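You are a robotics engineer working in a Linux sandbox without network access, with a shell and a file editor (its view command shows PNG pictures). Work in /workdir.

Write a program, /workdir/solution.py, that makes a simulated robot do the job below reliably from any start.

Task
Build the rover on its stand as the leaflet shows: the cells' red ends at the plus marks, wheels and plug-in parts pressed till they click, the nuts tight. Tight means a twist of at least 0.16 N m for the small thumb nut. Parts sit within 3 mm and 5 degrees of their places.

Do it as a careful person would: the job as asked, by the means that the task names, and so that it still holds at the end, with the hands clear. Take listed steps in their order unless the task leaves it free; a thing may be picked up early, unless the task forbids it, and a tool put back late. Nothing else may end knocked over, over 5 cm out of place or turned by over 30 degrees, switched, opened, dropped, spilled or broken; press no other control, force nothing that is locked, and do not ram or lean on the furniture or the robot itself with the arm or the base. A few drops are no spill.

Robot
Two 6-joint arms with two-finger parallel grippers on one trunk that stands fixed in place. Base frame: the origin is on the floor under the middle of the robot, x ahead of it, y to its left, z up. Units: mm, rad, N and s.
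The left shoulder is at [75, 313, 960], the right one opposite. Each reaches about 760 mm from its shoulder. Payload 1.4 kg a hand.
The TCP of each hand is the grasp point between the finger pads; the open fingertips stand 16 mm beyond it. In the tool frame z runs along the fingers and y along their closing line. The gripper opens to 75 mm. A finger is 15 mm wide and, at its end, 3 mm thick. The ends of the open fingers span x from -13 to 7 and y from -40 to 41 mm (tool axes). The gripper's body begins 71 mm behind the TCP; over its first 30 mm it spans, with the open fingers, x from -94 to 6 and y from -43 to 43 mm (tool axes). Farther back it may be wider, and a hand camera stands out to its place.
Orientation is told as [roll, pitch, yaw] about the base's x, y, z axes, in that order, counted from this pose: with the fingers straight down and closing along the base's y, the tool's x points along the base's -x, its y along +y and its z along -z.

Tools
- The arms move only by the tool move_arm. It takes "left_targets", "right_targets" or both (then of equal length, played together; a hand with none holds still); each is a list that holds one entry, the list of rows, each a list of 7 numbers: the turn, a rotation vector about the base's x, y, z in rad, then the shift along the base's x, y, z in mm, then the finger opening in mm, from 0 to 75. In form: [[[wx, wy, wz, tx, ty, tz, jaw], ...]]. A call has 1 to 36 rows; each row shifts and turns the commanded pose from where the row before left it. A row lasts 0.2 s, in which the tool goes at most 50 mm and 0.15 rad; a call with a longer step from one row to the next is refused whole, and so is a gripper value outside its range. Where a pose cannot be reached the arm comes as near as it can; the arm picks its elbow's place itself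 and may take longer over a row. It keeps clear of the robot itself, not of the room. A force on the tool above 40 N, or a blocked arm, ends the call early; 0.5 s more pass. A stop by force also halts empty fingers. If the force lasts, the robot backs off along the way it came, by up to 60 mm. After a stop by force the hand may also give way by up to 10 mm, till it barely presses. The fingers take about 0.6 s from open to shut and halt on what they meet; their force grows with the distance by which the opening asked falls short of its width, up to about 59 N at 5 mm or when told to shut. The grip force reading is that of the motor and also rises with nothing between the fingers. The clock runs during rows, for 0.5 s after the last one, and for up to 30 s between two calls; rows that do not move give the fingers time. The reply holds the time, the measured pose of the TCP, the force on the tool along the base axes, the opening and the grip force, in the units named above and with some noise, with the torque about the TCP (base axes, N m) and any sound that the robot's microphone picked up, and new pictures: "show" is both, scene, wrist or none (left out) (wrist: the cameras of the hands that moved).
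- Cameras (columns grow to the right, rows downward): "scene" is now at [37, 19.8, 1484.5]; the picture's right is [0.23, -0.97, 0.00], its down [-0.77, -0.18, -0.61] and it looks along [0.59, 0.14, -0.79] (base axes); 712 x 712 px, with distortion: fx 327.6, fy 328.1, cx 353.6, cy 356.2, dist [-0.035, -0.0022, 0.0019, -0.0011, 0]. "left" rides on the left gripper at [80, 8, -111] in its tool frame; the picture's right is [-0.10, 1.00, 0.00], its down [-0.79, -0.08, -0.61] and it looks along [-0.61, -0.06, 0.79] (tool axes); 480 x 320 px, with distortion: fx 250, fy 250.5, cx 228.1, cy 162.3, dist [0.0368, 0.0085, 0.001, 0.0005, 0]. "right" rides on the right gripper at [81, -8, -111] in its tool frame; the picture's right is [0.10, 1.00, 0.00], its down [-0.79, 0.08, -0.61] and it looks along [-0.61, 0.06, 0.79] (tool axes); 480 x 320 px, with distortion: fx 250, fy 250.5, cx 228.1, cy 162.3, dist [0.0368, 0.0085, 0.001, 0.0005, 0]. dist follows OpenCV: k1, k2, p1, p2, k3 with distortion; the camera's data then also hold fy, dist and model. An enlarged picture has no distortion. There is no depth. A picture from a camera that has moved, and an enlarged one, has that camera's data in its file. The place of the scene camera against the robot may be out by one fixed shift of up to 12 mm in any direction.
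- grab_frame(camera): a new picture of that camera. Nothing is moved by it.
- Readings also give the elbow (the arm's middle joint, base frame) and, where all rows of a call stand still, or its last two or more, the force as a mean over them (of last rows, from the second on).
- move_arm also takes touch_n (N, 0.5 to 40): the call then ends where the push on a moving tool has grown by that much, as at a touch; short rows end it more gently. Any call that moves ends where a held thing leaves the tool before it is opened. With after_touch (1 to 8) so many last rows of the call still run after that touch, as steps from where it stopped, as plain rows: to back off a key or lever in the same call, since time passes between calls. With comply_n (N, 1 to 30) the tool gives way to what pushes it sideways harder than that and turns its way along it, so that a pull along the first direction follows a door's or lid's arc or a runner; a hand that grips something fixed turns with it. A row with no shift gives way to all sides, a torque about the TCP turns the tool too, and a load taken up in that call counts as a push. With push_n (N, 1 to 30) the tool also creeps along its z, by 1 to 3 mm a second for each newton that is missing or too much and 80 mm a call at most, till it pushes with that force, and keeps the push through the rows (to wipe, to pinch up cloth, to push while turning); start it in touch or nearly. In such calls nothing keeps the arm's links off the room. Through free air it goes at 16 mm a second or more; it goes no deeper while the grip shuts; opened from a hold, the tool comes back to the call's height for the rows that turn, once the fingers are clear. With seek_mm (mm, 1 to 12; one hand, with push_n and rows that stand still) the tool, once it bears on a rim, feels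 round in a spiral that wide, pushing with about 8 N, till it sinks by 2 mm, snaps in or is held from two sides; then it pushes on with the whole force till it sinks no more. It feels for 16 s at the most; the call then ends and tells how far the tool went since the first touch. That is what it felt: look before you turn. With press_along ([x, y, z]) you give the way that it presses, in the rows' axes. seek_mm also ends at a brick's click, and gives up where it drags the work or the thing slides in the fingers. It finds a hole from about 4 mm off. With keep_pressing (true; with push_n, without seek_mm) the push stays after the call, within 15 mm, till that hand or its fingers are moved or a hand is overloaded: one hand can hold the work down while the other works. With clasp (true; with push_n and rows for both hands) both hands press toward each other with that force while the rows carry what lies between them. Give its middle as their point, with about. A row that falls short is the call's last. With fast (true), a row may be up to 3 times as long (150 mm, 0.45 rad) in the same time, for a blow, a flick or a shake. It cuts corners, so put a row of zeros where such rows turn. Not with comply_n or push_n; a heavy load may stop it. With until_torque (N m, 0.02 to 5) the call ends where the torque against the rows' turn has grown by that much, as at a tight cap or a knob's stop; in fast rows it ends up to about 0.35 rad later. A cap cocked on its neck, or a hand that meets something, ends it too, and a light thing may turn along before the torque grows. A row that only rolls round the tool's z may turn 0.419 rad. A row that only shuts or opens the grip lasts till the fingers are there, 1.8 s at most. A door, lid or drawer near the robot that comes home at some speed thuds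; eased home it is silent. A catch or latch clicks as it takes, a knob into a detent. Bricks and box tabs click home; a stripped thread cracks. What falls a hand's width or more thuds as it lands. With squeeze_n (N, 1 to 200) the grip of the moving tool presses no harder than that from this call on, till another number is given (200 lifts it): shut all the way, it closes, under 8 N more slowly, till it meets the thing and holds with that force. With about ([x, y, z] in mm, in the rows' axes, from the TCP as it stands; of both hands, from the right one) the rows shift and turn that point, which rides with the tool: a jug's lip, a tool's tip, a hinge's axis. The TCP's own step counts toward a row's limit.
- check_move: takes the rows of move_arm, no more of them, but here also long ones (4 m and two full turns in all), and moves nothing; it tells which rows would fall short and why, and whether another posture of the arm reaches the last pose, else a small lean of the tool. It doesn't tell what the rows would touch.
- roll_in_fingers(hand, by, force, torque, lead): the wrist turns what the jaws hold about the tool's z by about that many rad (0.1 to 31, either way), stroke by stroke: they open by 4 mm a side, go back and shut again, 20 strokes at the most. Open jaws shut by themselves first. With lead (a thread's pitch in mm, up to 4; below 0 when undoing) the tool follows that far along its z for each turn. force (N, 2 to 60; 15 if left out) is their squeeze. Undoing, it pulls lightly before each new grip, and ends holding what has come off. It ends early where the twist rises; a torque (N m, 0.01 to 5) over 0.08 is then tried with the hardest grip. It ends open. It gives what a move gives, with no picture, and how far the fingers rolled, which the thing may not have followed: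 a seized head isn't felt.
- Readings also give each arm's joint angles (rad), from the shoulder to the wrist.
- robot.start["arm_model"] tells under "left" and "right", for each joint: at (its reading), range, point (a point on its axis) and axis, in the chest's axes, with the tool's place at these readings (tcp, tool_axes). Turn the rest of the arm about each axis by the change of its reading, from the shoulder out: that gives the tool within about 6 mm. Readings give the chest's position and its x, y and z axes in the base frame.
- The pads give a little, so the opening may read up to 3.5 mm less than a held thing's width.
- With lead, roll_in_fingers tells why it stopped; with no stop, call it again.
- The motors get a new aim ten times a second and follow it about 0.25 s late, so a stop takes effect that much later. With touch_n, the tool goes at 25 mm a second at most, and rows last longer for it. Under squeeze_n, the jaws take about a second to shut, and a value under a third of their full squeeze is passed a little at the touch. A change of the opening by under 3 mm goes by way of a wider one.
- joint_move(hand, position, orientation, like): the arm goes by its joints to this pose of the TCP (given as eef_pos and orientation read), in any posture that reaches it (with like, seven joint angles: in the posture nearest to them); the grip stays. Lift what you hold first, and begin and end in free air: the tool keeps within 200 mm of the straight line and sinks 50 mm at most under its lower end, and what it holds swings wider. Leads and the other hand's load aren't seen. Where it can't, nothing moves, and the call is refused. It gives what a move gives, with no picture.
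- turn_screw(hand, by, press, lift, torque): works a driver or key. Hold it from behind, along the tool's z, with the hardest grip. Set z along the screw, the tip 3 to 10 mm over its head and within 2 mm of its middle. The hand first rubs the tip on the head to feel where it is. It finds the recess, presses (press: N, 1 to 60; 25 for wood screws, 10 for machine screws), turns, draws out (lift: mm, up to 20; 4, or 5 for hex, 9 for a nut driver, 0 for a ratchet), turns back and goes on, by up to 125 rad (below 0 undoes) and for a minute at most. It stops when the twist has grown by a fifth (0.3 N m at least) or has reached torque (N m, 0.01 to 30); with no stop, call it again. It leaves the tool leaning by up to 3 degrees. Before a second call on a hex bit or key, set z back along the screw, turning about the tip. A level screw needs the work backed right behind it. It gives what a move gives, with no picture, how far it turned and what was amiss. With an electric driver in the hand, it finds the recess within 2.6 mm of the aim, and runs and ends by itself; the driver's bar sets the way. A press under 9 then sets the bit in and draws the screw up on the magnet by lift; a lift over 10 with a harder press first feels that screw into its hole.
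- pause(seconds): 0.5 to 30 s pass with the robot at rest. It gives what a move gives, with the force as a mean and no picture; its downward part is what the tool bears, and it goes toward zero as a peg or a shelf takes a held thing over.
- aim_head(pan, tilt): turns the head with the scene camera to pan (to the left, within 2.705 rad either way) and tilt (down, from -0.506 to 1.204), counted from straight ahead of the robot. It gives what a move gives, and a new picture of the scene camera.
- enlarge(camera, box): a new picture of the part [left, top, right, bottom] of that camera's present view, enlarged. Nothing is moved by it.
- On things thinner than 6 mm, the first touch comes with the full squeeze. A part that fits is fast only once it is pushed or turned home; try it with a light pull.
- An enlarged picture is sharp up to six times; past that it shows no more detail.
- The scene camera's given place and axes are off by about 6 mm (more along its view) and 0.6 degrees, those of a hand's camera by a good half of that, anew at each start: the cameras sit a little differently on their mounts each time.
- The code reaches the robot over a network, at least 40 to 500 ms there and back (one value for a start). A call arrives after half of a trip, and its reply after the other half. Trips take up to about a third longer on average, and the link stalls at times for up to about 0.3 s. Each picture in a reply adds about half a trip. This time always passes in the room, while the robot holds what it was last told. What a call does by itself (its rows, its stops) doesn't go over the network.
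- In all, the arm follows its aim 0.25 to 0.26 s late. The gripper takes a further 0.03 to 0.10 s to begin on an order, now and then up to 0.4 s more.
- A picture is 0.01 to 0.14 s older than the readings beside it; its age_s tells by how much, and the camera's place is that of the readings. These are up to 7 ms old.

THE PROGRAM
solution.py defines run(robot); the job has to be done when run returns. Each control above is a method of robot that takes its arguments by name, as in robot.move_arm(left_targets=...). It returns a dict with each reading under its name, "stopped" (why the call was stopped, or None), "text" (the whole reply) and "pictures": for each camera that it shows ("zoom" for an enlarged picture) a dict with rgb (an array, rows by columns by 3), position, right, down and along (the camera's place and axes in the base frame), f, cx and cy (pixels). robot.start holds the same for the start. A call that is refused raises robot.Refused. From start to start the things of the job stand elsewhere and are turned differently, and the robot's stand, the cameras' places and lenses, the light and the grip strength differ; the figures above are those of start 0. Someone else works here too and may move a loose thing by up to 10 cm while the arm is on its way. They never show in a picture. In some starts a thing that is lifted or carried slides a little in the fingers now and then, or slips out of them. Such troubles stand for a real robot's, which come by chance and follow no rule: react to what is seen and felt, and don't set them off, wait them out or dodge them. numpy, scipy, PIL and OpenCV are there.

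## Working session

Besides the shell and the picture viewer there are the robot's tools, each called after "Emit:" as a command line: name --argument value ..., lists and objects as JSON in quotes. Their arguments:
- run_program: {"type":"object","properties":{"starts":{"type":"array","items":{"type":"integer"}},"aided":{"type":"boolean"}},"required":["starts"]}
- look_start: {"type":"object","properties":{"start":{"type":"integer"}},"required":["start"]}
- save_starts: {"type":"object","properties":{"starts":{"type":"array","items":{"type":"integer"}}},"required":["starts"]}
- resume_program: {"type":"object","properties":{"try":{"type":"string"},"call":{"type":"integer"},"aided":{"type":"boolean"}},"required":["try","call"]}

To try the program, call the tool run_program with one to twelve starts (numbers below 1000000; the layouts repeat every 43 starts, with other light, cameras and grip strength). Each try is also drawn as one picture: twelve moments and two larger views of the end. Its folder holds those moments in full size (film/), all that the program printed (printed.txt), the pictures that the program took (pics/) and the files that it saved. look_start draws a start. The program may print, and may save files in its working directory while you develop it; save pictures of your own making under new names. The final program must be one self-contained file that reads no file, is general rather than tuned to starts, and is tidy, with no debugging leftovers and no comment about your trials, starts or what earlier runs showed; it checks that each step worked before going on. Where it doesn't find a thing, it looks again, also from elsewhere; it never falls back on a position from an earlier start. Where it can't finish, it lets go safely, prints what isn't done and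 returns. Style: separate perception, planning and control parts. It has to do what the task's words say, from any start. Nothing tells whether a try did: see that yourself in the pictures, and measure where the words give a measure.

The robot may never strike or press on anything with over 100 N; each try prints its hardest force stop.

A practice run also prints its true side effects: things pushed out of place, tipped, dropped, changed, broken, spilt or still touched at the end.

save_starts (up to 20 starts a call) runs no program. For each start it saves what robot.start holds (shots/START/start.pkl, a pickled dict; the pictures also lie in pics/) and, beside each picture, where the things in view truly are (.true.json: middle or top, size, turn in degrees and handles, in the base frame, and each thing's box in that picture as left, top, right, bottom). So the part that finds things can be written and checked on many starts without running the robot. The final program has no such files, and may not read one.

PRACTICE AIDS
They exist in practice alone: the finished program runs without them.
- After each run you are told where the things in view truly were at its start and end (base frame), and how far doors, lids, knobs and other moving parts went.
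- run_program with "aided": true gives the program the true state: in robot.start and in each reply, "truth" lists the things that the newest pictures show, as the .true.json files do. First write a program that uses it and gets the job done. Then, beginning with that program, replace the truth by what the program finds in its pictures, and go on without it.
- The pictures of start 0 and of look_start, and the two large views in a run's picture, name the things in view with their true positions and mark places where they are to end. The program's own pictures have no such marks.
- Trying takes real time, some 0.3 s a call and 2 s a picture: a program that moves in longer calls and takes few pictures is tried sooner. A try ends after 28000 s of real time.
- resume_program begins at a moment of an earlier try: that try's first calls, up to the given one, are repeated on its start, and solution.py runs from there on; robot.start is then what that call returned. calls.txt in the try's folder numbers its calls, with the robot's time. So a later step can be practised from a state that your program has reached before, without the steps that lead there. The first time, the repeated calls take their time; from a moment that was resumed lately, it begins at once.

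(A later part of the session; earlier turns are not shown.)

```bash
cd /workdir; cat src/e_arm.py; cat dev/s.sh dev/p.sh; cat dev/rig.py
```

```text
from d_bench import *


# ======================================================================
# The arms: kinematics, and what the hand cameras teach about their errors
# ======================================================================

class Linkage:
    """The six joints of one arm, as its motors reckon them."""

    SHOULDER, UPPER_ARM, FOREARM, WRIST, TOOL = 20.0, 264.0, (-60.0, 0, 245.0), 74.0, (44.0, 0, 166.3)

    def __init__(self, start, name):
        model = start["arm_model"][name]
        self.sign = 1 if name == "right" else -1
        self.ranges = np.array([r for r in model["range"] if r[1] > r[0]])
        self.base = np.array(start["chest position"]) + [*model["point"][0][:2], 0]

    def chain(self, q):
        """The tool's pose, and a point on each joint's axis with that axis."""
        place, R, points, axes = self.base, np.eye(3), [], []
        for angle, axis, link in zip(q, (self.sign * Z, Y, Y, Y, self.sign * X, Y),
                                     (self.SHOULDER * X, self.UPPER_ARM * Z, self.FOREARM, self.WRIST * Z, 0 * Z, 0 * Z)):
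            points.append(place)
            axes.append(R @ axis)
            R = R @ (rot_x if axis[0] else rot_y if axis[1] else rot_z)(angle * axis.sum())
            place = place + R @ link
        R = R @ rot_x(-self.sign * np.pi / 2)
        return pose(place + R @ self.TOOL, R), np.array(points), np.array(axes)

    def tool(self, q):
        return self.chain(q)[0]

    def joints(self, T):
        """The joint angles for one pose or an array of them; a pose out of reach gives a straight elbow."""
        s, R = self.sign, T[..., :3, :3]
        x, y, z = np.moveaxis(T[..., :3, 3] - R @ self.TOOL - self.base, -1, 0)
        swing = np.arctan2(y, x)
        M = R @ rot_x(s * np.pi / 2)
        c, n = np.cos(swing)[..., None], np.sin(swing)[..., None]
        outward, sideways = c * M[..., 0, :] + n * M[..., 1, :], c * M[..., 1, :] - n * M[..., 0, :]
        slope = np.arctan2(s * outward[..., 1], s * M[..., 2, 1]) % (2 * np.pi)
        out, up = np.hypot(x, y) - self.SHOULDER - self.WRIST * np.sin(slope), z - self.WRIST * np.cos(slope)
        a, b = self.UPPER_ARM, length(self.FOREARM)
        bend = np.arccos(np.clip((out ** 2 + up ** 2 - a * a - b * b) / (2 * a * b), -1, 1))
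        lift = np.arctan2(out, up) - np.arctan2(b * np.sin(bend), a + b * np.cos(bend))
        elbow = bend + self.straight_elbow()
        return np.stack([s * swing, lift, elbow, slope - lift - elbow, np.arccos(np.clip(sideways[..., 1], -1, 1)),
                         np.arctan2(s * sideways[..., 0], -s * sideways[..., 2])], axis=-1)

    def straight_elbow(self):
        return np.arctan2(-self.FOREARM[0], self.FOREARM[2])


class Calibration:
    """A Kalman filter for where the tool truly is on the bench, given the motors' angles.

    Its state: joint offsets, the joints' sag per N m, the base's turn and shift, and a local turn and
    shift of the tool, which fades as the tool moves on.
    """

    OFFSET, SAG, BASE, LOCAL = (slice(k, k + 6) for k in (0, 6, 12, 18))
    DEVIATION = np.r_[np.radians([0.8, 0.8, 0.8, 2.5, 2.5, 2.8, 0.2, 0.2, 0.2, 1, 1, 1, 0.7, 0.7, 0.7]), 10, 10, 12,
                      np.radians([0.25] * 3), [1.2] * 3]
    MASSES = np.array([0, 0.8, 0.6, 0.4, 0.4, 1.0])

    def __init__(self, linkage):
        self.linkage, self.last = linkage, None
        self.state, self.doubt = np.zeros(24), np.diag(self.DEVIATION ** 2)

    def loads(self, q):
        """The torque of the arm's weight about each joint."""
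        T, points, axes = self.linkage.chain(q)
        middles = (points + np.vstack([points[1:], T[:3, 3]])) / 2
        return np.array([np.cross(self.MASSES[j:] @ (middles[j:] - points[j]), -9.81e-3 * Z) @ axes[j] for j in range(6)])

    def bent(self, q):
        return self.state[self.OFFSET] + self.state[self.SAG] * self.loads(q)

    def base(self):
        return nudged(pose(self.linkage.base), self.state[self.BASE]) @ pose(-self.linkage.base)

    def tool(self, q):
        return nudged(self.base() @ self.linkage.tool(q + self.bent(q)), self.state[self.LOCAL])

    def joints(self, T):
        """The motor angles that bring the tool to one pose, or to each of an array of poses."""
        T = np.array(T)
        T[..., :3, :3] = turn(-self.state[self.LOCAL][:3]) @ T[..., :3, :3]
        T[..., :3, 3] -= self.state[self.LOCAL][3:]
        q = self.linkage.joints(inverse(self.base()) @ T)
        if q.ndim == 1:
            return q - self.bent(q - self.bent(q))
        return q - self.bent(np.array([0, 0.6, 1.2, 1.1, 1.57, 0]))

    def arrive(self, q):
        """Let the local error fade by the way that the tool has come."""
        T = self.linkage.tool(q)
        if self.last is not None:
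            step = difference(T, self.last)
            fade = np.ones(24)
            fade[self.LOCAL] = np.exp(-(length(step[3:]) + 200 * length(step[:3]) + 8) / 200)
            self.state = self.state * fade
            self.doubt = self.doubt * np.outer(fade, fade) + np.diag((1 - fade ** 2) * self.DEVIATION ** 2)
        self.last = T

    def loosen(self, times):
        """Allow for a local error some times larger than is usual."""
        self.doubt = self.doubt + np.diag(np.r_[np.zeros(18), times * self.DEVIATION[self.LOCAL]] ** 2)

    def effects(self, q, place):
        """How each number of the state turns and shifts a frame that the tool carries at a place."""
        T, points, axes = self.linkage.chain(q + self.bent(q))
        base = self.base()
        points, axes = apply(base, points), axes @ base[:3, :3].T
        joints = np.c_[axes, np.cross(axes, place - points)].T
        rigid = [np.block([[np.eye(3), np.zeros((3, 3))], [np.cross(np.eye(3), place - about).T, np.eye(3)]])
                 for about in (points[0], apply(base, T[:3, 3]))]
        return np.hstack([joints, joints * self.loads(q), *rigid])

    def spread(self, q, place):
        effects = self.effects(q, place)
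        return effects @ self.doubt @ effects.T

    def learn(self, q, mount, seen, doubt):
        """Take in where a fit, begun from this filter's own guess, has found the camera."""
        before, prior = self.state.copy(), self.doubt
        for _ in range(3):
            camera = self.tool(q) @ mount
            effects = self.effects(q, camera[:3, 3])
            expected = effects @ prior @ effects.T
            gain = prior @ effects.T @ np.linalg.inv(expected)
            self.state = before + gain @ (difference(seen, camera) + effects @ (self.state - before))
        gained = np.linalg.inv(doubt) - np.linalg.inv(expected) + np.diag([1e2] * 3 + [1e-3] * 3)
        noise = 3 * np.linalg.inv(gained) + spread(0.1, 0.3)
        self.doubt = prior - prior @ effects.T @ np.linalg.inv(expected + noise) @ effects @ prior


# ======================================================================
# Control: moving an arm against the friction in its joints
# ======================================================================

class Slip(Exception):
    """A part has slipped in the fingers or out of them."""


class Arm:
    """One arm with its gripper. Poses are true poses of the tool on the bench.

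    load is the part that it holds, and hold that part's pose in the tool frame. Friction lets each joint trail
    its aim by up to a play; aim is reckoned from the rows sent and drawn toward what the readings tell.
    shunned lists tool poses that have not worked, each with a cost.
    """

    PLAY = np.array([2.6, 7.5, 3.0, 3.2, 3.4, 2.7]) / 1000
    STIFFNESS = np.array([80, 80, 80, 10, 10, 10]) * 1000.0
    LONGEST_CALL = 36

    def __init__(self, robot, name):
        self.robot, self.name = robot, name
        self.linkage = Linkage(robot.start, name)
        self.calibration = Calibration(self.linkage)
        self.load = self.hold = self.held_width = self.halt = None
        self.jaw, self.sounds, self.shunned = WIDEST_JAW, [], []
        self.read(robot.start)
        self.aim = self.target = self.q
        self.unsure = 3.0
        self.mount = inverse(self.linkage.tool(self.q)) @ View(robot.start["pictures"][name]).reported

    def read(self, reply):
        self.sounds += re.findall(r"\w+", " ".join(re.findall(r"heard:(.*)", reply["text"])))
        if self.name + "_eef_pos" in reply:
            axes = Rotation.from_euler("xyz", reply[self.name + "_orientation"]).as_matrix() @ np.diag([-1.0, 1, -1])
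            self.q = self.linkage.joints(pose(reply[self.name + "_eef_pos"], axes))
            self.width = reply[self.name + "_gripper_width"]

    @property
    def pose(self):
        return self.calibration.tool(self.q)

    def stops(self):
        """The least and the greatest motor angles; a joint's offset brings one of its stops nearer."""
        offsets = self.calibration.state[Calibration.OFFSET]
        return self.linkage.ranges[:, 0] - np.minimum(offsets, 0), self.linkage.ranges[:, 1] - np.maximum(offsets, 0)

    def within_reach(self, q):
        low, high = self.stops()
        low[2] = self.linkage.straight_elbow() + 0.14
        return np.clip(q, low + 0.012, high - 0.012)

    def margin(self, q):
        """How far, in rad, a posture keeps from the joints' stops and, in like measure, from singular postures."""
        low, high = self.stops()
        spare = (Linkage.UPPER_ARM + length(Linkage.FOREARM)) * (1 - np.cos((q[..., 2] - self.linkage.straight_elbow()) / 2))
        return np.min([np.minimum(q - low, high - q).min(axis=-1), spare / 130, (np.sin(q[..., 4]) - 0.35) / 2], axis=0)

    def levers(self, q, point, way):
        """The torque in each joint, in N mm, for each newton that the hand exerts at a point."""
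        return way @ self.calibration.effects(q, point)[3:, :6]

    def bearing(self, tool, point, force):
        """The aim with which the arm, if it is held up at a tool pose, exerts a force at a point and nothing else."""
        q = self.calibration.joints(tool)
        return q + self.levers(q, point, force) / self.STIFFNESS

    def softness(self, point, way):
        """By how many millimetres the hand gives at a point for each newton."""
        return np.sum(self.levers(self.q, point, way) ** 2 / self.STIFFNESS)

    def send(self, rows, **options):
        """Play some rows; tell whether they ran to their end, and else note why not in halt."""
        for k in range(0, len(rows), self.LONGEST_CALL):
            call = [[float(v) for v in (*row, self.jaw)] for row in rows[k:k + self.LONGEST_CALL]]
            reply = self.robot.move_arm(**{self.name + "_targets": [call]}, show="none", **options)
            self.read(reply)
            self.halt = reply["stopped"] or ("the pose is out of reach" if "out of reach" in reply["text"] else None)
            if self.halt:
                self.aim, self.unsure = self.q, 3.0
            if self.load is not None and self.width < self.held_width - 5:
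                self.aim, self.unsure = self.q, 3.0
                raise Slip(f"the {self.load.kind.name} has slipped")
            if self.halt:
                return False
        return True

    def follow(self, path, pause=0, rest=0, free=True, **options):
        """Lead the joints through a path, each one's aim ahead of it by its play, with still rows before and after."""
        path, rows = np.array([self.q, *map(self.within_reach, path)]), []
        leads = self.PLAY * np.tanh((path - path[np.maximum(np.arange(len(path)) - 4, 0)]) / 0.002)
        last, self.target = self.linkage.tool(self.aim), path[-1]
        for q in (path + leads)[1:]:
            aim = self.linkage.tool(q)
            step = difference(aim, last)
            n = int(max(length(step[:3]) / 0.147, length(step[3:]) / 48)) + 1
            rows += [step / n] * n
            last, self.aim = aim, q
        if not self.send([np.zeros(6)] * pause + rows + [np.zeros(6)] * rest, **options):
            return False
        self.unsure += 0.1 + 4 * length(self.q - path[0])
        if free:
            self.take_stock()
        return True

    def take_stock(self):
        """In free air, the way by which the arm has missed its target tells how its aim lies."""
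        self.aim = self.aim + (self.q - self.target) * self.unsure / (1 + self.unsure)
        self.unsure /= 1 + self.unsure

    def move(self, path, **options):
        """Follow a path that has to run to its end."""
        if not self.follow(path, **options):
            raise Trouble(f"the {self.name} arm was stopped: {self.halt}")

    def line(self, goal, pace, start=None):
        """Joint angles along the straight way to a pose, pace mm apart."""
        start = self.pose if start is None else start
        step = difference(goal, start)
        n = int(max(length(step[3:]), 150 * length(step[:3])) / pace) + 1
        return [self.calibration.joints(nudged(start, step * k / n)) for k in range(1, n + 1)]

    def sweep(self, goal, start=None):
        """Joint angles evenly spaced from one posture to another."""
        start = self.q if start is None else start
        n = int(np.max(np.abs(goal - start) * [13, 13, 9, 7, 7, 7])) + 1
        return list(np.linspace(start, goal, n + 1)[1:])

    def go(self, goal, pace, **options):
        self.move(self.line(goal, pace), **options)

    def settle(self, goal, way, within, tries=4):
        """Bring the tool near a pose in free air; a miss along one way counts for less."""
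        for _ in range(tries):
            miss = difference(goal, self.pose)
            if length(miss[3:] - 0.6 * way * (way @ miss[3:])) < within and length(miss[:3]) < 0.012:
                return
            self.go(goal, 5)

    def grip(self, opening, squeeze=200, rest=0):
        self.jaw = float(np.clip(opening, 0, WIDEST_JAW))
        self.send([np.zeros(6)] * (1 + rest), squeeze_n=squeeze)

    def can_reach(self, tools):
        """Ask the robot whether its own body lets the tool pass through some poses."""
        postures = [self.q] + [self.within_reach(self.calibration.joints(T)) for T in tools]
        path = [self.linkage.tool(q) for q in [*np.linspace(*postures[:2], 10), *postures[2:]]]
        rows = [[float(v) for v in (*difference(b, a), self.jaw)] for a, b in zip(path, path[1:])]
        text = self.robot.check_move(**{self.name + "_targets": [rows]})["text"]
        short = re.search(r"fall short: rows? ([\d, ]+)", text)
        return short is None or max(map(int, re.findall(r"\d+", short.group(1)))) < 9
#!/bin/bash
# s.sh run start : troubles and steps
grep -E "===|!!|FAST|levelled|Error|stopped in|pop|thud|crack" /workdir/runs/$(printf %03d $1)_start$2/log.txt | grep -v "torque grew" | sed 's/ cpu.*//' | cut -c1-${3:-130}
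#!/bin/bash
# p.sh run start from to : log lines without good looks
awk -v a=$3 -v b=$4 '{n=$1; gsub(/\[/,"",n); if (n+0>=a && n+0<=b) print}' /workdir/runs/$(printf %03d $1)_start$2/log.txt | grep -v "  look [lr]" | cut -c1-${5:-160}
"""Development harness: call log and data for offline overlays."""
import sys,os,pickle,time,re,builtins,traceback
from h_work import *
import h_work, f_eyes
class TimeUp(BaseException): pass
class Logged:
    limit=1e9
    def __init__(s,robot): s.r=robot; s.start=robot.start; s.Refused=robot.Refused; s.n=0; s.t=0; s.pic=3
    def __getattr__(s,name):
        f=getattr(s.r,name)
        def call(**k):
            if time.time()-T0>s.limit: raise TimeUp()
            r=f(**k); s.n+=1; s.t=r.get('t',s.t); s.pic+=len(r.get('pictures') or ())
            if name in('move_arm','pause'):
                a='left' if 'left_targets' in k else 'right'; rows=np.array(k.get(a+'_targets',[[[0]*7]])[0])
                TRACE.write(f"{s.n} t{s.t} {a[0]} rows {len(rows)} sum {np.round(rows[:,:6].sum(0),2).tolist()} jaw {rows[-1,6]:.0f} pos {r.get(a+'_eef_pos')} ori {r.get(a+'_orientation')} F {r.get(a+'_wrist_force')} w {r.get(a+'_gripper_width')}\n"); TRACE.flush()
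            known=r'^(t|stops so far|\w+ joints allow a turn.*|left_\S+|right_\S+|left_joint angles|right_joint angles|left_mean force|right_mean force|chest position|chest axes|head pan, tilt):'
            extra=[l for l in r['text'].split('\n') if l.strip() and not re.match(known,l) and 'every row is in reach' not in l] if name not in('grab_frame','enlarge','aim_head') else []
            t=' | '.join(extra).replace('the force on the tool changed by as much as was asked; the commanded pose now lies on the row\'s line, as far along as the tool got','touch').replace('; the commanded pose is now the measured one','')
            if extra or r.get('stopped'): LOG.write(f"   [{s.n} {name} {({a:b for a,b in k.items() if 'targets' not in a and a not in('show','squeeze_n')}) or ''}] {t[:400]}\n"); LOG.flush()
            return r
        return call
def fmt(x):
    if isinstance(x,Carry):
        c=x; a,b=c.start@c.grasp,c.goal@c.grasp; d=lambda T:(int(np.degrees(np.arccos(min(1,-T[2,2])))),int(np.degrees(np.arcsin(T[2,1]))),int(np.degrees(np.arcsin(-T[2,:3]@c.arm.mount[:3,2]))),round(float(c.arm.margin(c.arm.calibration.joints(T))),2))
        return f"{c.arm.name} cost {c.cost:.1f} w{c.width:.0f} +{c.opening-c.width:.0f} +{c.release-c.width:.0f} {d(a)} {d(b)} from {c.start[:3,3].round()}"+('' if c.seat else f' -> {c.goal[:3,3].round()}')
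    if isinstance(x,np.ndarray):
        if x.shape==(6,): return '<'+' '.join(f'{v:.1f}' for v in np.degrees(x[:3]))+' | '+' '.join(f'{v:.1f}' for v in x[3:])+'>'
        return '['+' '.join(f'{v:.1f}' for v in x.ravel())+']'
    if isinstance(x,list): return '['+' '.join(map(fmt,x))+']'
    return f'{x:.2f}' if isinstance(x,(float,np.floating)) else str(x)
ROBOT=None; LOG=None; T0=time.time()
def note(*a): LOG.write(f'{ROBOT.n} '+' '.join(map(fmt,a))+'\n'); LOG.flush()
def stamp(label): note('===',label,'t',int(ROBOT.t),'cpu',int(time.process_time()),'real',int(time.time()-T0))
def state(bench):
    return dict(chassis=bench.chassis.pose,front=bench.front,trays=[([t.shape for t in TRAYS].index(b.shape),b.pose) for b in bench.trays],
                obstacles=[b.shape.solids[0].points for b in bench.obstacles],parts=[(p.kind.name,p.pose,p.seat and p.seat.name,p.level,p.rough) for p in bench.parts])
def install(robot):
    global ROBOT,LOG,TRACE
    TRACE=open('trace.txt','w')
    ROBOT=Logged(robot); LOG=open('log.txt','w'); data=open('looks.pkl','wb')
    for m in list(sys.modules.values()):
        if getattr(m,'__file__',None) and m.__file__.startswith('/workdir/src'): m.note=note; m.print=lambda *a: note('!!',*a)
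    def dump(**k): pickle.dump(dict(n=ROBOT.n,pic=ROBOT.pic,**k),data); data.flush()
    place,fit,plan=Sight.place_camera,Sight.fit,Planner.next_carry
    def place_camera(self,*a):
        arm=self.arm; before=dict(guess=arm.pose@arm.mount,expected=arm.calibration.spread(arm.q,(arm.pose@arm.mount)[:3,3]))
        ok=place(self,*a)
        dump(what='look',arm=arm.name,q=arm.q,ok=ok,mount=arm.mount,width=arm.width,camera=arm.pose@arm.mount,views=len(self.views),bench=state(self.bench),
             part=self.bench.parts.index(self.part) if self.part in self.bench.parts else None,hold=arm.hold if arm.load is not None else None,**before)
        return ok
    def logged_fit(self,at,*a,**k):
        b=fit(self,at,*a,**k); dump(what='fit',start=at,pose=b.pose,support=b.support,count=b.count); return b
    def next_carry(self,seat):
        dump(what='plan',seat=seat.name,bench=state(self.bench),arms=[(a.q,a.mount,a.calibration.state,a.shunned) for a in self.arms]); return plan(self,seat)
    Sight.place_camera,Sight.fit,Planner.next_carry=place_camera,logged_fit,next_carry
    return ROBOT
def drive(robot,steps,upto=1e9):
    robot=install(robot); robot.limit=upto
    try:
        b=Builder(robot); stamp('surveyed'); b.prepare(); stamp('prepared'); failed=0
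        for k in steps:
            try: ok=b.mount(STEPS[k])
            except Exception:
                ok=False; LOG.write(traceback.format_exc()); print(traceback.format_exc()[-300:]); b.hands.recover(b.carry)
            stamp(STEPS[k].name+(' OK' if ok else ' FAILED'))
            if not ok: print('failed',STEPS[k].name); failed+=1
            if failed: break
        b.stand_clear(); stamp('end')
    except TimeUp: stamp('time up')
    except Exception: LOG.write(traceback.format_exc()); print(traceback.format_exc()[-600:])
```

```bash
cd /workdir; ls runs/022_start19; grep -n "carry\|nut:\|not gone\|stroke" runs/022_start19/log.txt | sed -n '1,200p' | cut -c1-220 | tail -60
```

```text
calls.txt
film
film.png
log.txt
looks.pkl
pics
printed.txt
solution.py
trace.txt
15:30 carry rear cell left cost 2.2 w18 +12 +6 (22, 0, 30, 0.28) (24, 10, 30, 0.3) from [441. 250. 759.]
36:60 carry front cell left cost 1.0 w18 +12 +8 (14, 0, 37, 0.3) (17, 10, 37, 0.32) from [387. 252. 759.]
57:88 carry line sensor left cost 0.3 w14 +12 +14 (7, 0, 44, 0.32) (7, 0, 44, 0.3) from [445. 125. 750.]
78:120 carry caster right cost 0.0 w27 +12 +14 (6, 0, 45, 0.32) (7, 0, 44, 0.3) from [336.   5. 740.]
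98:151 carry left motor left cost 5.0 w25 +12 +12 (0, 0, 52, 0.32) (0, 0, 52, 0.32) from [517. 159. 763.] -> [405. 387. 753.]
111:175 carry left motor left cost 1.1 w25 +12 +14 (30, 0, 81, 0.26) (30, 0, 81, 0.13) from [405. 387. 753.]
132:209 carry right motor right cost 2.1 w25 +12 +14 (22, 0, 74, 0.28) (22, 0, 74, 0.17) from [ 396. -202.  763.]
153:239 carry left wheel left cost 0.2 w56 +12 +14 (14, 0, 67, 0.3) (15, 0, 67, 0.16) from [524. 257. 778.]
173:267 carry right wheel right cost 0.4 w56 +12 +14 (14, 0, 66, 0.31) (14, 0, 67, 0.17) from [ 414. -310.  778.]
193:295 carry rear spacer left cost 9.3 w12 +12 +14 (38, -2, 14, 0.3) (37, 0, 15, 0.27) from [568. -22. 789.]
198:311 carry rear spacer right cost 6.2 w12 +12 +14 (37, 0, 14, 0.27) (37, 0, 14, 0.3) from [355. 234. 764.]
221:344 carry left spacer left cost 0.0 w12 +12 +14 (7, 0, 59, 0.28) (7, 0, 59, 0.23) from [570. 223. 764.]
242:375 carry right spacer left cost 1.1 w12 +12 +6 (29, 0, 81, 0.25) (30, 0, 81, 0.12) from [515. 224. 764.]
263:409 carry deck right cost 2.7 w25 +12 +14 (22, 0, 29, 0.32) (22, 0, 29, 0.32) from [ 560. -285.  762.]
284:439 carry rear nut right cost 6.4 w22 +12 +14 (37, 0, 14, 0.23) (37, 0, 14, 0.32) from [ 465. -154.  757.]
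294:454 !! rear nut: the nut has slipped
296:464 carry rear nut right cost 6.4 w22 +12 +14 (37, 0, 14, 0.23) (37, 0, 14, 0.32) from [ 466. -214.  757.]
316:493 !! The nut has not gone in.
329:514 stroke right 3.44 90.00 45.00
378:589 carry left nut right cost 0.8 w22 +12 +14 (29, 0, 81, 0.27) (30, 0, 81, 0.25) from [ 467. -274.  757.]
399:620 stroke left 1.96 115.00 22.50
445:694 !! right nut: no hand can get at the nut
448:697 !! right nut: no hand can get at the nut
449:697 carry right nut right cost 0.2 w22 +12 +14 (1, 0, 53, 0.29) (7, 0, 59, 0.2) from [ 476. -111.  759.]
456:710 !! right nut: the fingers have not shut on the nut as they should
457:711 carry right nut right cost 0.8 w22 +12 +14 (22, 1, 73, 0.23) (29, 0, 81, 0.2) from [ 476. -111.  760.]
460:717 carry right nut right cost 11.9 w22 +12 +14 (45, 0, 7, 0.18) (44, 0, 7, 0.2) from [ 481. -104.  747.]
480:748 !! The nut has not gone in.
492:767 !! The nut has not gone in.
505:782 !! The nut has not gone in.
517:801 !! The nut has not gone in.
522:813 carry right nut left cost 1.6 w22 +12 +14 (37, 0, 86, 0.22) (37, 0, 86, 0.13) from [391. 189. 757.]
542:842 !! The nut has not gone in.
554:857 !! The nut has not gone in.
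567:875 stroke right 1.65 125.00 15.00
576:889 !! right nut: the fingers have lost the nut
577:889 stroke right 1.71 125.00 15.00
586:903 !! right nut: the fingers have lost the nut
587:903 stroke right 1.73 125.00 15.00
596:917 !! right nut: the fingers have lost the nut
597:917 stroke right 1.73 125.00 15.00
606:931 !! right nut: the fingers have lost the nut
607:931 stroke right 1.72 125.00 15.00
616:944 !! right nut: the fingers have lost the nut
617:944 stroke right 1.72 125.00 15.00
626:958 !! right nut: the fingers have lost the nut
627:958 stroke right 1.73 125.00 15.00
636:971 !! right nut: the fingers have lost the nut
652:1013 !! right nut: the nut is nowhere to be seen
668:1055 !! right nut: the nut is nowhere to be seen
685:1099 !! right nut: the nut is nowhere to be seen
702:1143 !! right nut: the nut is nowhere to be seen
719:1187 !! right nut: the nut is nowhere to be seen
736:1231 !! right nut: the nut is nowhere to be seen
```

```bash
cd /workdir; dev/p.sh 22 19 284 330 200; echo ....; dev/p.sh 22 19 444 482 200
```

```text
284 hold <0.0 0.2 -0.1 | 0.0 0.0 0.1> 0.99 278
287 hold <-0.0 0.0 0.0 | 0.0 -0.0 -0.1> 0.95 261
289 ready <0.0 -0.0 -0.1 | -0.4 0.3 -0.2>
290 probe 1.07 <0.8 -0.1 0.2 | 0.8 -4.3 -0.2> 11
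   [291 move_arm ] heard: snap
291 pushed 10 <0.2 0.3 -0.2 | 0.9 -1.9 -0.8>
295 left <0.2 -0.0 0.2 | 0.3 -0.6 -0.4> 0.87 197
295 === right wheel OK t 404 cpu 26 real 574
295 carry rear spacer left cost 9.3 w12 +12 +14 (38, -2, 14, 0.3) (37, 0, 15, 0.27) from [568. -22. 789.]
301 locate spacer <1.4 -2.5 0.1 | 2.3 1.0 1.0> False [0.34] 138
301 !! rear spacer: the spacer is not where it was
311 found spacer [515.3 224.3 764.4] 1.00 True 1.05
311 carry rear spacer right cost 6.2 w12 +12 +14 (37, 0, 14, 0.27) (37, 0, 14, 0.3) from [355. 234. 764.]
316 locate spacer <1.3 -0.0 0.0 | -0.6 -1.7 0.7> True [0.88 0.84 0.59 0.40 0.47] 233
319 locate spacer <0.4 0.3 0.0 | 2.3 -1.3 0.0> True [0.86] 197
321 down <0.0 -0.0 -0.0 | -0.9 -0.9 0.7>
323 shut 12.30 12 <0.2 0.1 0.2 | -0.4 0.8 2.2> <0.2 -0.0 0.2 | 0.5 1.7 2.5>
325 grasped <-0.7 0.2 0.0 | -0.7 1.0 0.1> 0.66 191
329 hold <0.1 -0.0 -0.0 | -0.1 0.0 -0.2> 0.69 202
....
444 locate nut <0.4 -0.0 -0.0 | -0.8 0.9 0.7> True [0.93] 161
447 locate nut <0.0 -0.1 -0.0 | -0.8 1.0 0.4> True [0.91] 159
449 down <-0.2 0.2 0.0 | -1.1 -0.0 0.4>
450 shut 21.20 22.50 <-0.1 0.2 0.0 | -1.7 -0.6 -1.6> <0.1 0.1 0.0 | -0.6 -0.6 -2.0>
452 grasped <0.2 0.4 0.0 | 1.2 0.6 -0.0> 0.77 121
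   [454 move_arm ] stopped in row 7 (right hand): the held thing left the tool
454 !! rear nut: the nut has slipped
464 found nut [475.6 -112.4 746.9] 1.00 True 1.09
464 carry rear nut right cost 6.4 w22 +12 +14 (37, 0, 14, 0.23) (37, 0, 14, 0.32) from [ 466. -214.  757.]
469 locate nut <0.0 -0.1 -0.0 | -0.3 0.7 0.5> True [0.95] 153
472 locate nut <0.2 0.1 0.0 | -0.8 1.3 0.6> True [0.86] 158
474 down <0.1 -0.0 -0.2 | 0.4 -0.1 0.8>
475 shut 21.30 22.50 <-0.1 0.2 0.0 | 0.1 -0.3 -0.1> <-0.2 0.3 0.3 | -0.3 -0.2 -0.9>
477 grasped <-0.1 -0.3 -0.0 | 0.5 0.2 -0.1> 0.81 137
481 hold <0.1 0.3 -0.1 | -0.0 0.2 0.0> 0.73 139
```

```bash
cd /workdir; cat dev/replay.py; cat runs/022_start19/printed.txt | tail -40 | cut -c1-200
```

```text
"""Offline access to a run's looks: python3 dev/replay.py RUN n1 n2 ... draws tmp/ov.png"""
import sys,os,pickle,json,glob; sys.path[:0]=['/workdir/dev','/workdir/src']
from h_work import *
import rig
from rig import fmt
from overlay import overlay
from mont import mont
np.set_printoptions(precision=2,suppress=True,linewidth=160)
def quiet(f=lambda *a:print(' ',*map(fmt,a))):
    for m in list(sys.modules.values()):
        if getattr(m,'__file__',None) and m.__file__.startswith('/workdir/src'): m.note=f
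quiet()
KINDS={s.kind.name:s.kind for s in STEPS}; SEATS={s.name:s for s in STEPS}
def rdir(run): a,b=run.split('/'); return f'/workdir/runs/{int(a):03d}_start{b}'
def records(run):
    f=open(rdir(run)+'/looks.pkl','rb'); out=[]
    while True:
        try: out.append(pickle.load(f))
        except EOFError: return out
def picture(run,k):
    f=sorted(glob.glob(f'{rdir(run)}/pics/*.png'),key=lambda f:int(os.path.basename(f).split('_')[0]))[k-1]; p=json.load(open(f[:-3]+'json')); p['rgb']=cv2.imread(f)[...,::-1]; return p
def bench_of(s):
    b=Bench(s['chassis']); b.front=s['front']; b.trays=[Body(TRAYS[k].shape,T) for k,T in s['trays']]
    b.obstacles=[Body(Shape([Solid(p,WHITE)]),np.eye(4),weight=0) for p in s['obstacles']]
    for k,T,seat,level,rough in s['parts']:
        p=Part(KINDS[k],T,level,rough); p.seat=SEATS.get(seat); b.parts.append(p)
    return b
class R:
    def __init__(s,run): s.start=pickle.load(open(f"/workdir/shots/{run.split('/')[1]}/start.pkl" if os.path.exists(f"/workdir/shots/{run.split('/')[1]}") else '/workdir/shots/0/start.pkl','rb'))
def sight(run,n,recs=None):
    recs=recs or records(run); r=max((r for r in recs if r['what']=='look' and r['n']<=n),key=lambda r:r['n'])
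    s=object.__new__(Sight); s.bench=bench_of(r['bench']); s.rec=r
    s.views=[View(picture(run,k)) for k in range(r['pic']-r['views']+1,r['pic']+1)]
    class A: width=r['width']; mount=r['mount']
    s.part=None if r['part'] is None else s.bench.parts[r['part']]; s.camera=r['camera']; s.hand=hand_bodies(A,inverse(r['mount']),True); s.sure=r['ok']
    later=min([x['n'] for x in recs if x['what']=='look' and x['n']>r['n']]+[1e9])
    s.fits=[x for x in recs if x['what']=='fit' and r['n']<=x['n']<later]
    return s
def planner(run,n):
    r=max((r for r in records(run) if r['what']=='plan' and r['n']<=n),key=lambda r:r['n']); b=bench_of(r['bench']); arms=[Arm(R(run),k) for k in('left','right')]
    for a,(q,mount,st,sh) in zip(arms,r['arms']): a.q,a.mount,a.calibration.state,a.shunned=q,mount,st,sh
    return Planner(b,arms),SEATS[r['seat']]
def draw(s,plain=False):
    if s.fits: s.part.pose=max(s.fits,key=lambda f:f['support'])['pose']
    B=[Body(b.shape,b.pose,weight=b.weight) for b in s.bench.bodies()]+s.hand
    return [v.image if plain else overlay(v,s.camera,B,1,6) for v in s.views]
if __name__=='__main__':
    ims=[]; L=[]; run=None; plain=False; only=None
    for a in sys.argv[1:]:
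        if '/' in a: run=a; recs=records(run)
        elif a=='plain': plain=not plain
        elif a in('wide','zoom','both'): only=a
        else:
            d=draw(sight(run,int(a),recs),plain); d=d[:1] if only=='wide' else d[-1:] if only=='zoom' else d; ims+=d; L+=[f'{run} {a}']*len(d)
    mont(ims,2 if len(ims)<5 else 3 if len(ims)<10 else 4,'/workdir/tmp/ov.png',(480,320) if len(ims)>4 else (660,440),L)
failed right nut
```

```bash
cd /workdir; dev/p.sh 22 19 690 892 170
```

```text
690 nut [-0.1 0.1 -0.4] 0.90
690 === left nut OK t 1193 cpu 64 real 2101
694 locate nut <0.1 0.2 -0.0 | 1.5 -0.8 0.2> True [0.75 0.68 0.69 0.84 0.53] 98
694 !! right nut: no hand can get at the nut
697 locate nut <-6.8 -0.5 -0.2 | -0.7 1.9 12.3> False [0.71 0.70 0.81 0.76 0.54 0.58] 87
697 !! right nut: no hand can get at the nut
697 carry right nut right cost 0.2 w22 +12 +14 (1, 0, 53, 0.29) (7, 0, 59, 0.2) from [ 476. -111.  759.]
702 locate nut <-0.0 -2.2 0.3 | -0.0 0.0 -0.5> False [0.37] 80
705 locate nut <-0.7 1.2 -0.2 | -0.1 0.5 1.0> False [0.53] 102
707 down <0.2 0.1 0.2 | -1.3 -0.8 -0.8>
709 shut 0.00 22.50 <-0.2 -0.1 0.2 | 0.5 0.7 0.2> <-0.4 -0.2 0.1 | 0.2 0.5 -0.4>
710 !! right nut: the fingers have not shut on the nut as they should
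711 carry right nut right cost 0.8 w22 +12 +14 (22, 1, 73, 0.23) (29, 0, 81, 0.2) from [ 476. -111.  760.]
717 locate nut <7.7 0.8 -3.5 | 4.7 6.6 -13.2> True [0.31 0.83 0.46 0.65 0.51 0.52] 67
717 carry right nut right cost 11.9 w22 +12 +14 (45, 0, 7, 0.18) (44, 0, 7, 0.2) from [ 481. -104.  747.]
722 locate nut <0.3 0.1 0.0 | 0.1 -0.1 0.0> True [0.43] 77
725 locate nut <0.0 -0.1 -0.0 | -0.5 -0.4 0.3> True [0.67] 104
727 down <0.0 0.0 0.3 | 0.3 1.1 -1.8>
730 shut 21.40 22.50 <0.0 0.0 0.1 | -1.1 0.3 -0.5> <-0.1 0.1 0.2 | -0.7 -0.3 0.2>
732 grasped <-1.2 0.4 -0.0 | -0.6 -0.1 -0.1> 0.61 75
736 hold <-0.1 -0.2 0.1 | 0.0 0.2 -0.0> 0.66 114
739 hold <-0.0 0.1 0.0 | -0.1 0.1 0.0> 0.75 124
741 ready <0.0 -0.0 0.1 | -0.5 0.3 0.0>
742 probe 1.30 <0.0 -0.1 0.0 | -0.4 0.0 0.9> 6.50
743 felt <-0.1 0.5 0.1 | -0.6 0.6 0.3>
746 hold <0.1 0.3 -0.1 | 0.2 -0.1 0.1> 0.65 125
746 seen <0.7 1.2 0.0 | 1.1 -1.7 1.4>
748 !! The nut has not gone in.
753 hold <-0.0 -0.1 0.0 | 0.0 0.0 0.0> 0.74 126
756 hold <-0.0 -0.1 0.0 | -0.0 0.0 -0.0> 0.80 125
760 ready <-0.0 -0.2 0.1 | 0.2 -0.1 0.4>
761 probe 1.31 <-0.1 0.1 0.1 | -1.7 0.9 6.1> 6.50
762 felt <0.3 0.0 0.1 | 0.0 0.1 5.7>
765 hold <0.1 0.1 -0.1 | 0.1 -0.1 0.1> 0.65 126
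765 seen <0.2 0.6 -0.1 | 3.7 -7.8 6.0>
767 !! The nut has not gone in.
772 hold <-0.1 -0.1 0.1 | 0.1 0.0 -0.1> 0.75 124
775 hold <-0.1 0.1 0.1 | -0.0 0.0 -0.0> 0.79 125
775 ready <0.0 0.1 0.0 | -0.0 0.2 -0.6>
776 probe 1.31 <-0.0 -0.4 0.1 | -0.0 1.8 4.9> 6.50
777 felt <-0.1 -0.2 -0.2 | 0.8 0.4 4.9>
780   slid? <0.0 0.3 -0.0 | -0.0 0.0 -0.2> 0.59 <1.2 2.3 -0.0 | -1.9 2.5 0.3> 0.81
780 hold <0.7 2.4 -0.8 | 2.0 0.2 -2.4> 0.81 129
780 seen <1.1 3.3 -0.1 | 0.7 -3.1 7.3>
782 !! The nut has not gone in.
787 hold <-0.0 0.0 0.1 | 0.1 -0.0 0.0> 0.78 127
790 hold <-0.1 -0.0 0.1 | 0.1 -0.1 -0.0> 0.80 129
794 ready <0.1 -0.1 -0.0 | 1.3 -0.8 -0.8>
795 probe 1.30 <0.0 -0.2 -0.2 | 0.3 0.8 5.9> 6.50
796 felt <-0.3 0.3 -0.0 | -0.5 0.4 0.4>
799 hold <0.1 0.2 -0.1 | 0.1 0.1 0.1> 0.74 129
799 seen <1.2 1.8 0.4 | -0.3 0.4 0.2>
801 !! The nut has not gone in.
806 hold <-0.2 -0.0 0.2 | 0.0 -0.0 -0.0> 0.85 129
813 left <-0.2 -0.4 -0.0 | -0.1 -0.2 0.2> 0.55 143
813 carry right nut left cost 1.6 w22 +12 +14 (37, 0, 86, 0.22) (37, 0, 86, 0.13) from [391. 189. 757.]
819 locate nut <-0.2 -0.3 -0.0 | 2.5 2.5 -0.3> True [0.85] 120
822 locate nut <0.1 0.1 -0.0 | 0.2 0.3 -0.5> True [0.78] 121
824 down <-0.1 0.2 -0.1 | 0.3 0.1 0.8>
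825 shut 21.80 22.50 <-0.0 -0.0 0.1 | 1.5 -0.0 0.5> <0.1 -0.2 0.2 | 1.2 -0.1 -0.2>
827 grasped <0.2 -0.1 0.0 | -0.2 0.1 -0.1> 0.70 119
832 hold <0.1 0.2 0.1 | -0.2 0.3 -0.0> 0.89 137
835 hold <0.1 0.2 0.1 | -0.1 0.1 0.1> 0.78 134
835 ready <0.4 -0.2 0.1 | -0.3 -0.1 0.5>
836 probe 0.88 <0.3 0.2 -0.2 | -0.6 0.8 -1.6> 6.50
837 felt <0.2 0.7 -0.1 | -0.4 0.2 -0.9>
840 hold <0.0 -0.0 0.0 | -0.1 0.1 0.2> 0.78 124
840 seen <-0.0 -0.0 0.0 | -0.2 0.2 1.5>
842 !! The nut has not gone in.
847 hold <0.1 0.3 0.1 | -0.1 -0.1 0.1> 0.88 124
850 hold <0.1 0.0 0.0 | -0.1 0.1 0.2> 0.82 124
850 ready <0.2 -0.1 0.0 | -0.5 0.1 0.8>
851 probe 0.88 <-0.1 0.4 -0.3 | -1.0 -0.2 -0.6> 6.50
852 felt <-0.0 1.0 -0.3 | -0.6 0.2 -1.3>
855 hold <-0.0 -0.0 -0.0 | -0.1 -0.0 0.1> 0.85 115
855 seen <-0.3 0.4 -0.1 | 0.0 0.2 1.3>
857 !! The nut has not gone in.
862 hold <0.0 0.2 0.0 | -0.1 -0.1 0.0> 0.90 124
865 hold <0.0 -0.0 0.0 | -0.0 0.0 0.1> 0.84 116
866 ready <0.0 -0.1 -0.1 | 0.3 0.2 1.3>
867 probe 0.88 <0.1 0.2 -0.0 | -0.8 0.1 0.2> 6.50
868 felt <-0.3 0.3 -0.2 | -0.3 0.0 -0.8>
871 hold <0.0 -0.0 0.0 | -0.0 0.0 0.2> 0.86 116
871 seen <0.3 -0.2 0.2 | 0.5 1.0 6.3>
875 left <0.2 -0.1 0.0 | -0.9 -0.1 -0.1> 0.78 109
875 stroke right 1.65 125.00 15.00
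879 nut [-0.2 -0.0 4.3] 0.32
882 nut [-0.3 -0.1 4.3] 0.30
884 down <0.0 0.2 0.2 | -0.5 0.2 -1.0>
885 turned False 13.00 124.74 <0.4 0.7 -0.0 | -1.8 3.1 -1.7> [0.0 0.0 0.0]
889 nut [0.0 0.0 4.8] 0.37
889 !! right nut: the fingers have lost the nut
889 stroke right 1.71 125.00 15.00
892 nut [0.1 -0.0 4.9] 0.22
```

```bash
cd /workdir; python3 dev/replay.py 22/19 zoom plain 739 746 765 799 835 840 871 875 879 >/dev/null; echo ok
```

```text
ok
```

View /workdir/tmp/ov.png

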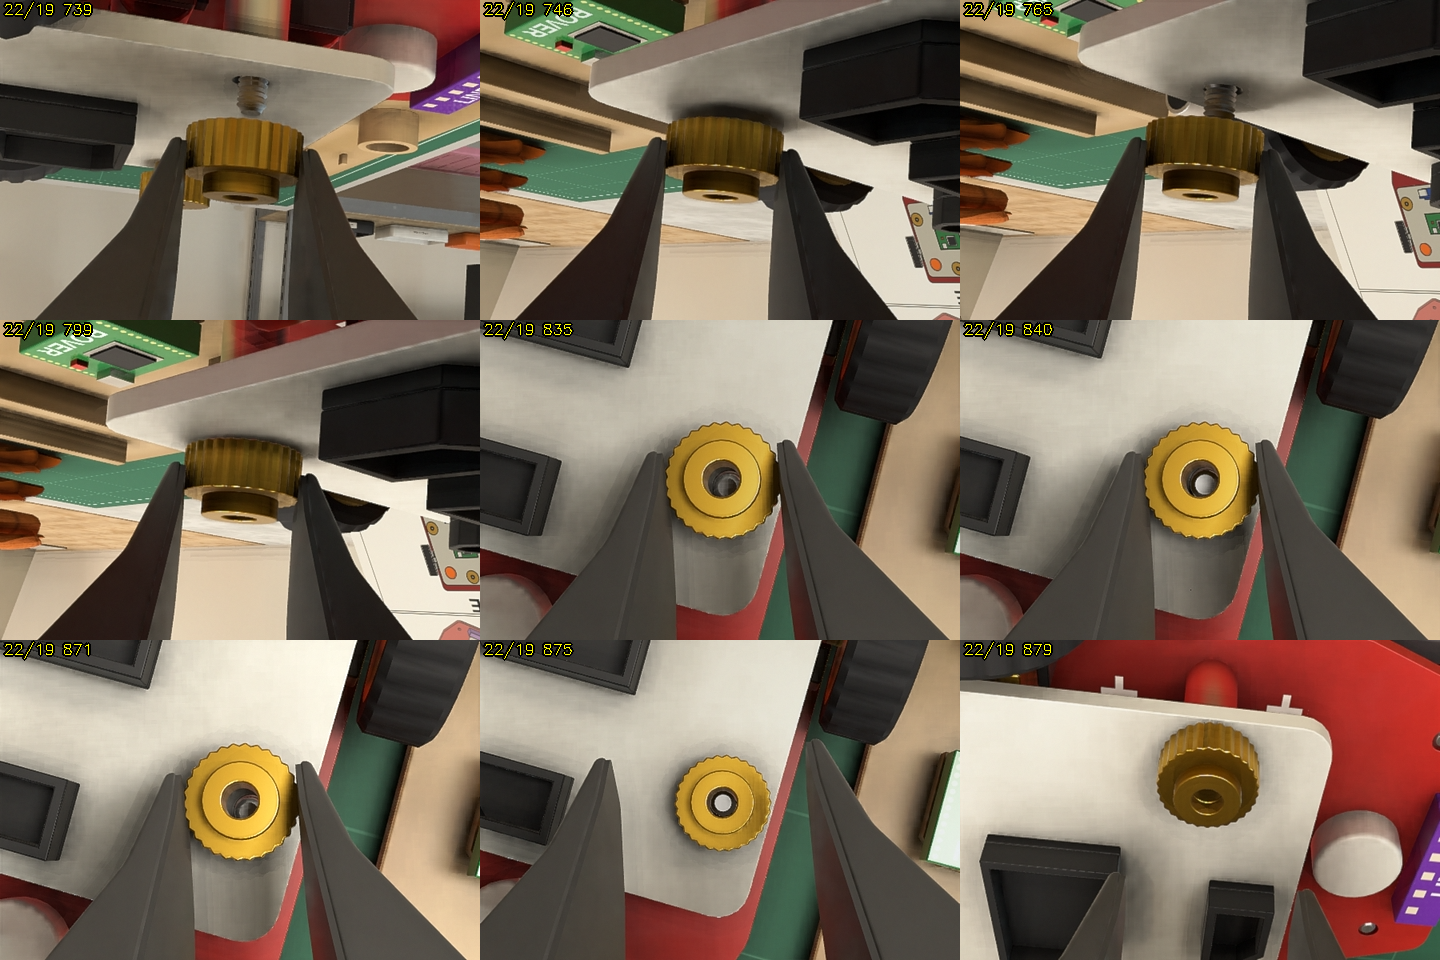

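```bash
cd /workdir; python3 dev/replay.py 22/19 zoom plain 444 447 469 472 481 484 plain 472 481 736 >/dev/null; cat src/d_bench.py | sed -n '1,452p' | grep -n "^class\|^def\|    def " 
```

```text
8:class Trouble(Exception):
12:class Part(Body):
21:    def __init__(self, kind, at, level=True, rough=False, merit=0.0):
26:    def freedom(self):
30:    def middle(self):
34:def tint(rgb):
42:def resting_turns(kind):
60:class Bench:
66:    def __init__(self, chassis):
75:    def fixtures(self):
78:    def bodies(self, without=()):
81:    def loose(self, kind):
84:    def mounted(self, seat):
87:    def lose(self, part):
92:    def lacking(self):
98:    def boards(self):
102:    def overlap(self, points):
107:    def floors(self, place, reach):
119:    def top_view(self, view, camera, height, half=(300, 700), cell=2.0):
127:class Survey:
134:    def __init__(self, robot):
138:    def enlarged(self, points):
151:    def whole(self, bench):
154:    def run(self):
168:    def again(self, bench):
175:    def red_plates(self):
188:    def find_chassis(self, view, guess):
199:    def find_trays(self, view, bench):
229:    def find_obstacles(self, bench):
257:def still_there(view, camera, bench, part):
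264:def hiding(bodies, place, reach):
270:def resemblance(hue, level, colour, darker=0.3):
278:def before_lens(points):
285:class Search:
288:    def __init__(self, view, camera, bench, hand=()):
307:    def painted(self):
322:    def light(small, expected, known):
332:    def shade(small, expected, known):
338:    def ray(self, cell):
341:    def met(self, cell, height):
346:    def cell_of(self, points):
349:    def spots(self, kind):
363:    def evidence(self, kind, at, reach):
383:    def guesses(self, kind, cell):
405:    def settled(self, kind, at):
429:    def candidates(self, kind, wanted=lambda place: True):
440:    def complete(self):
```

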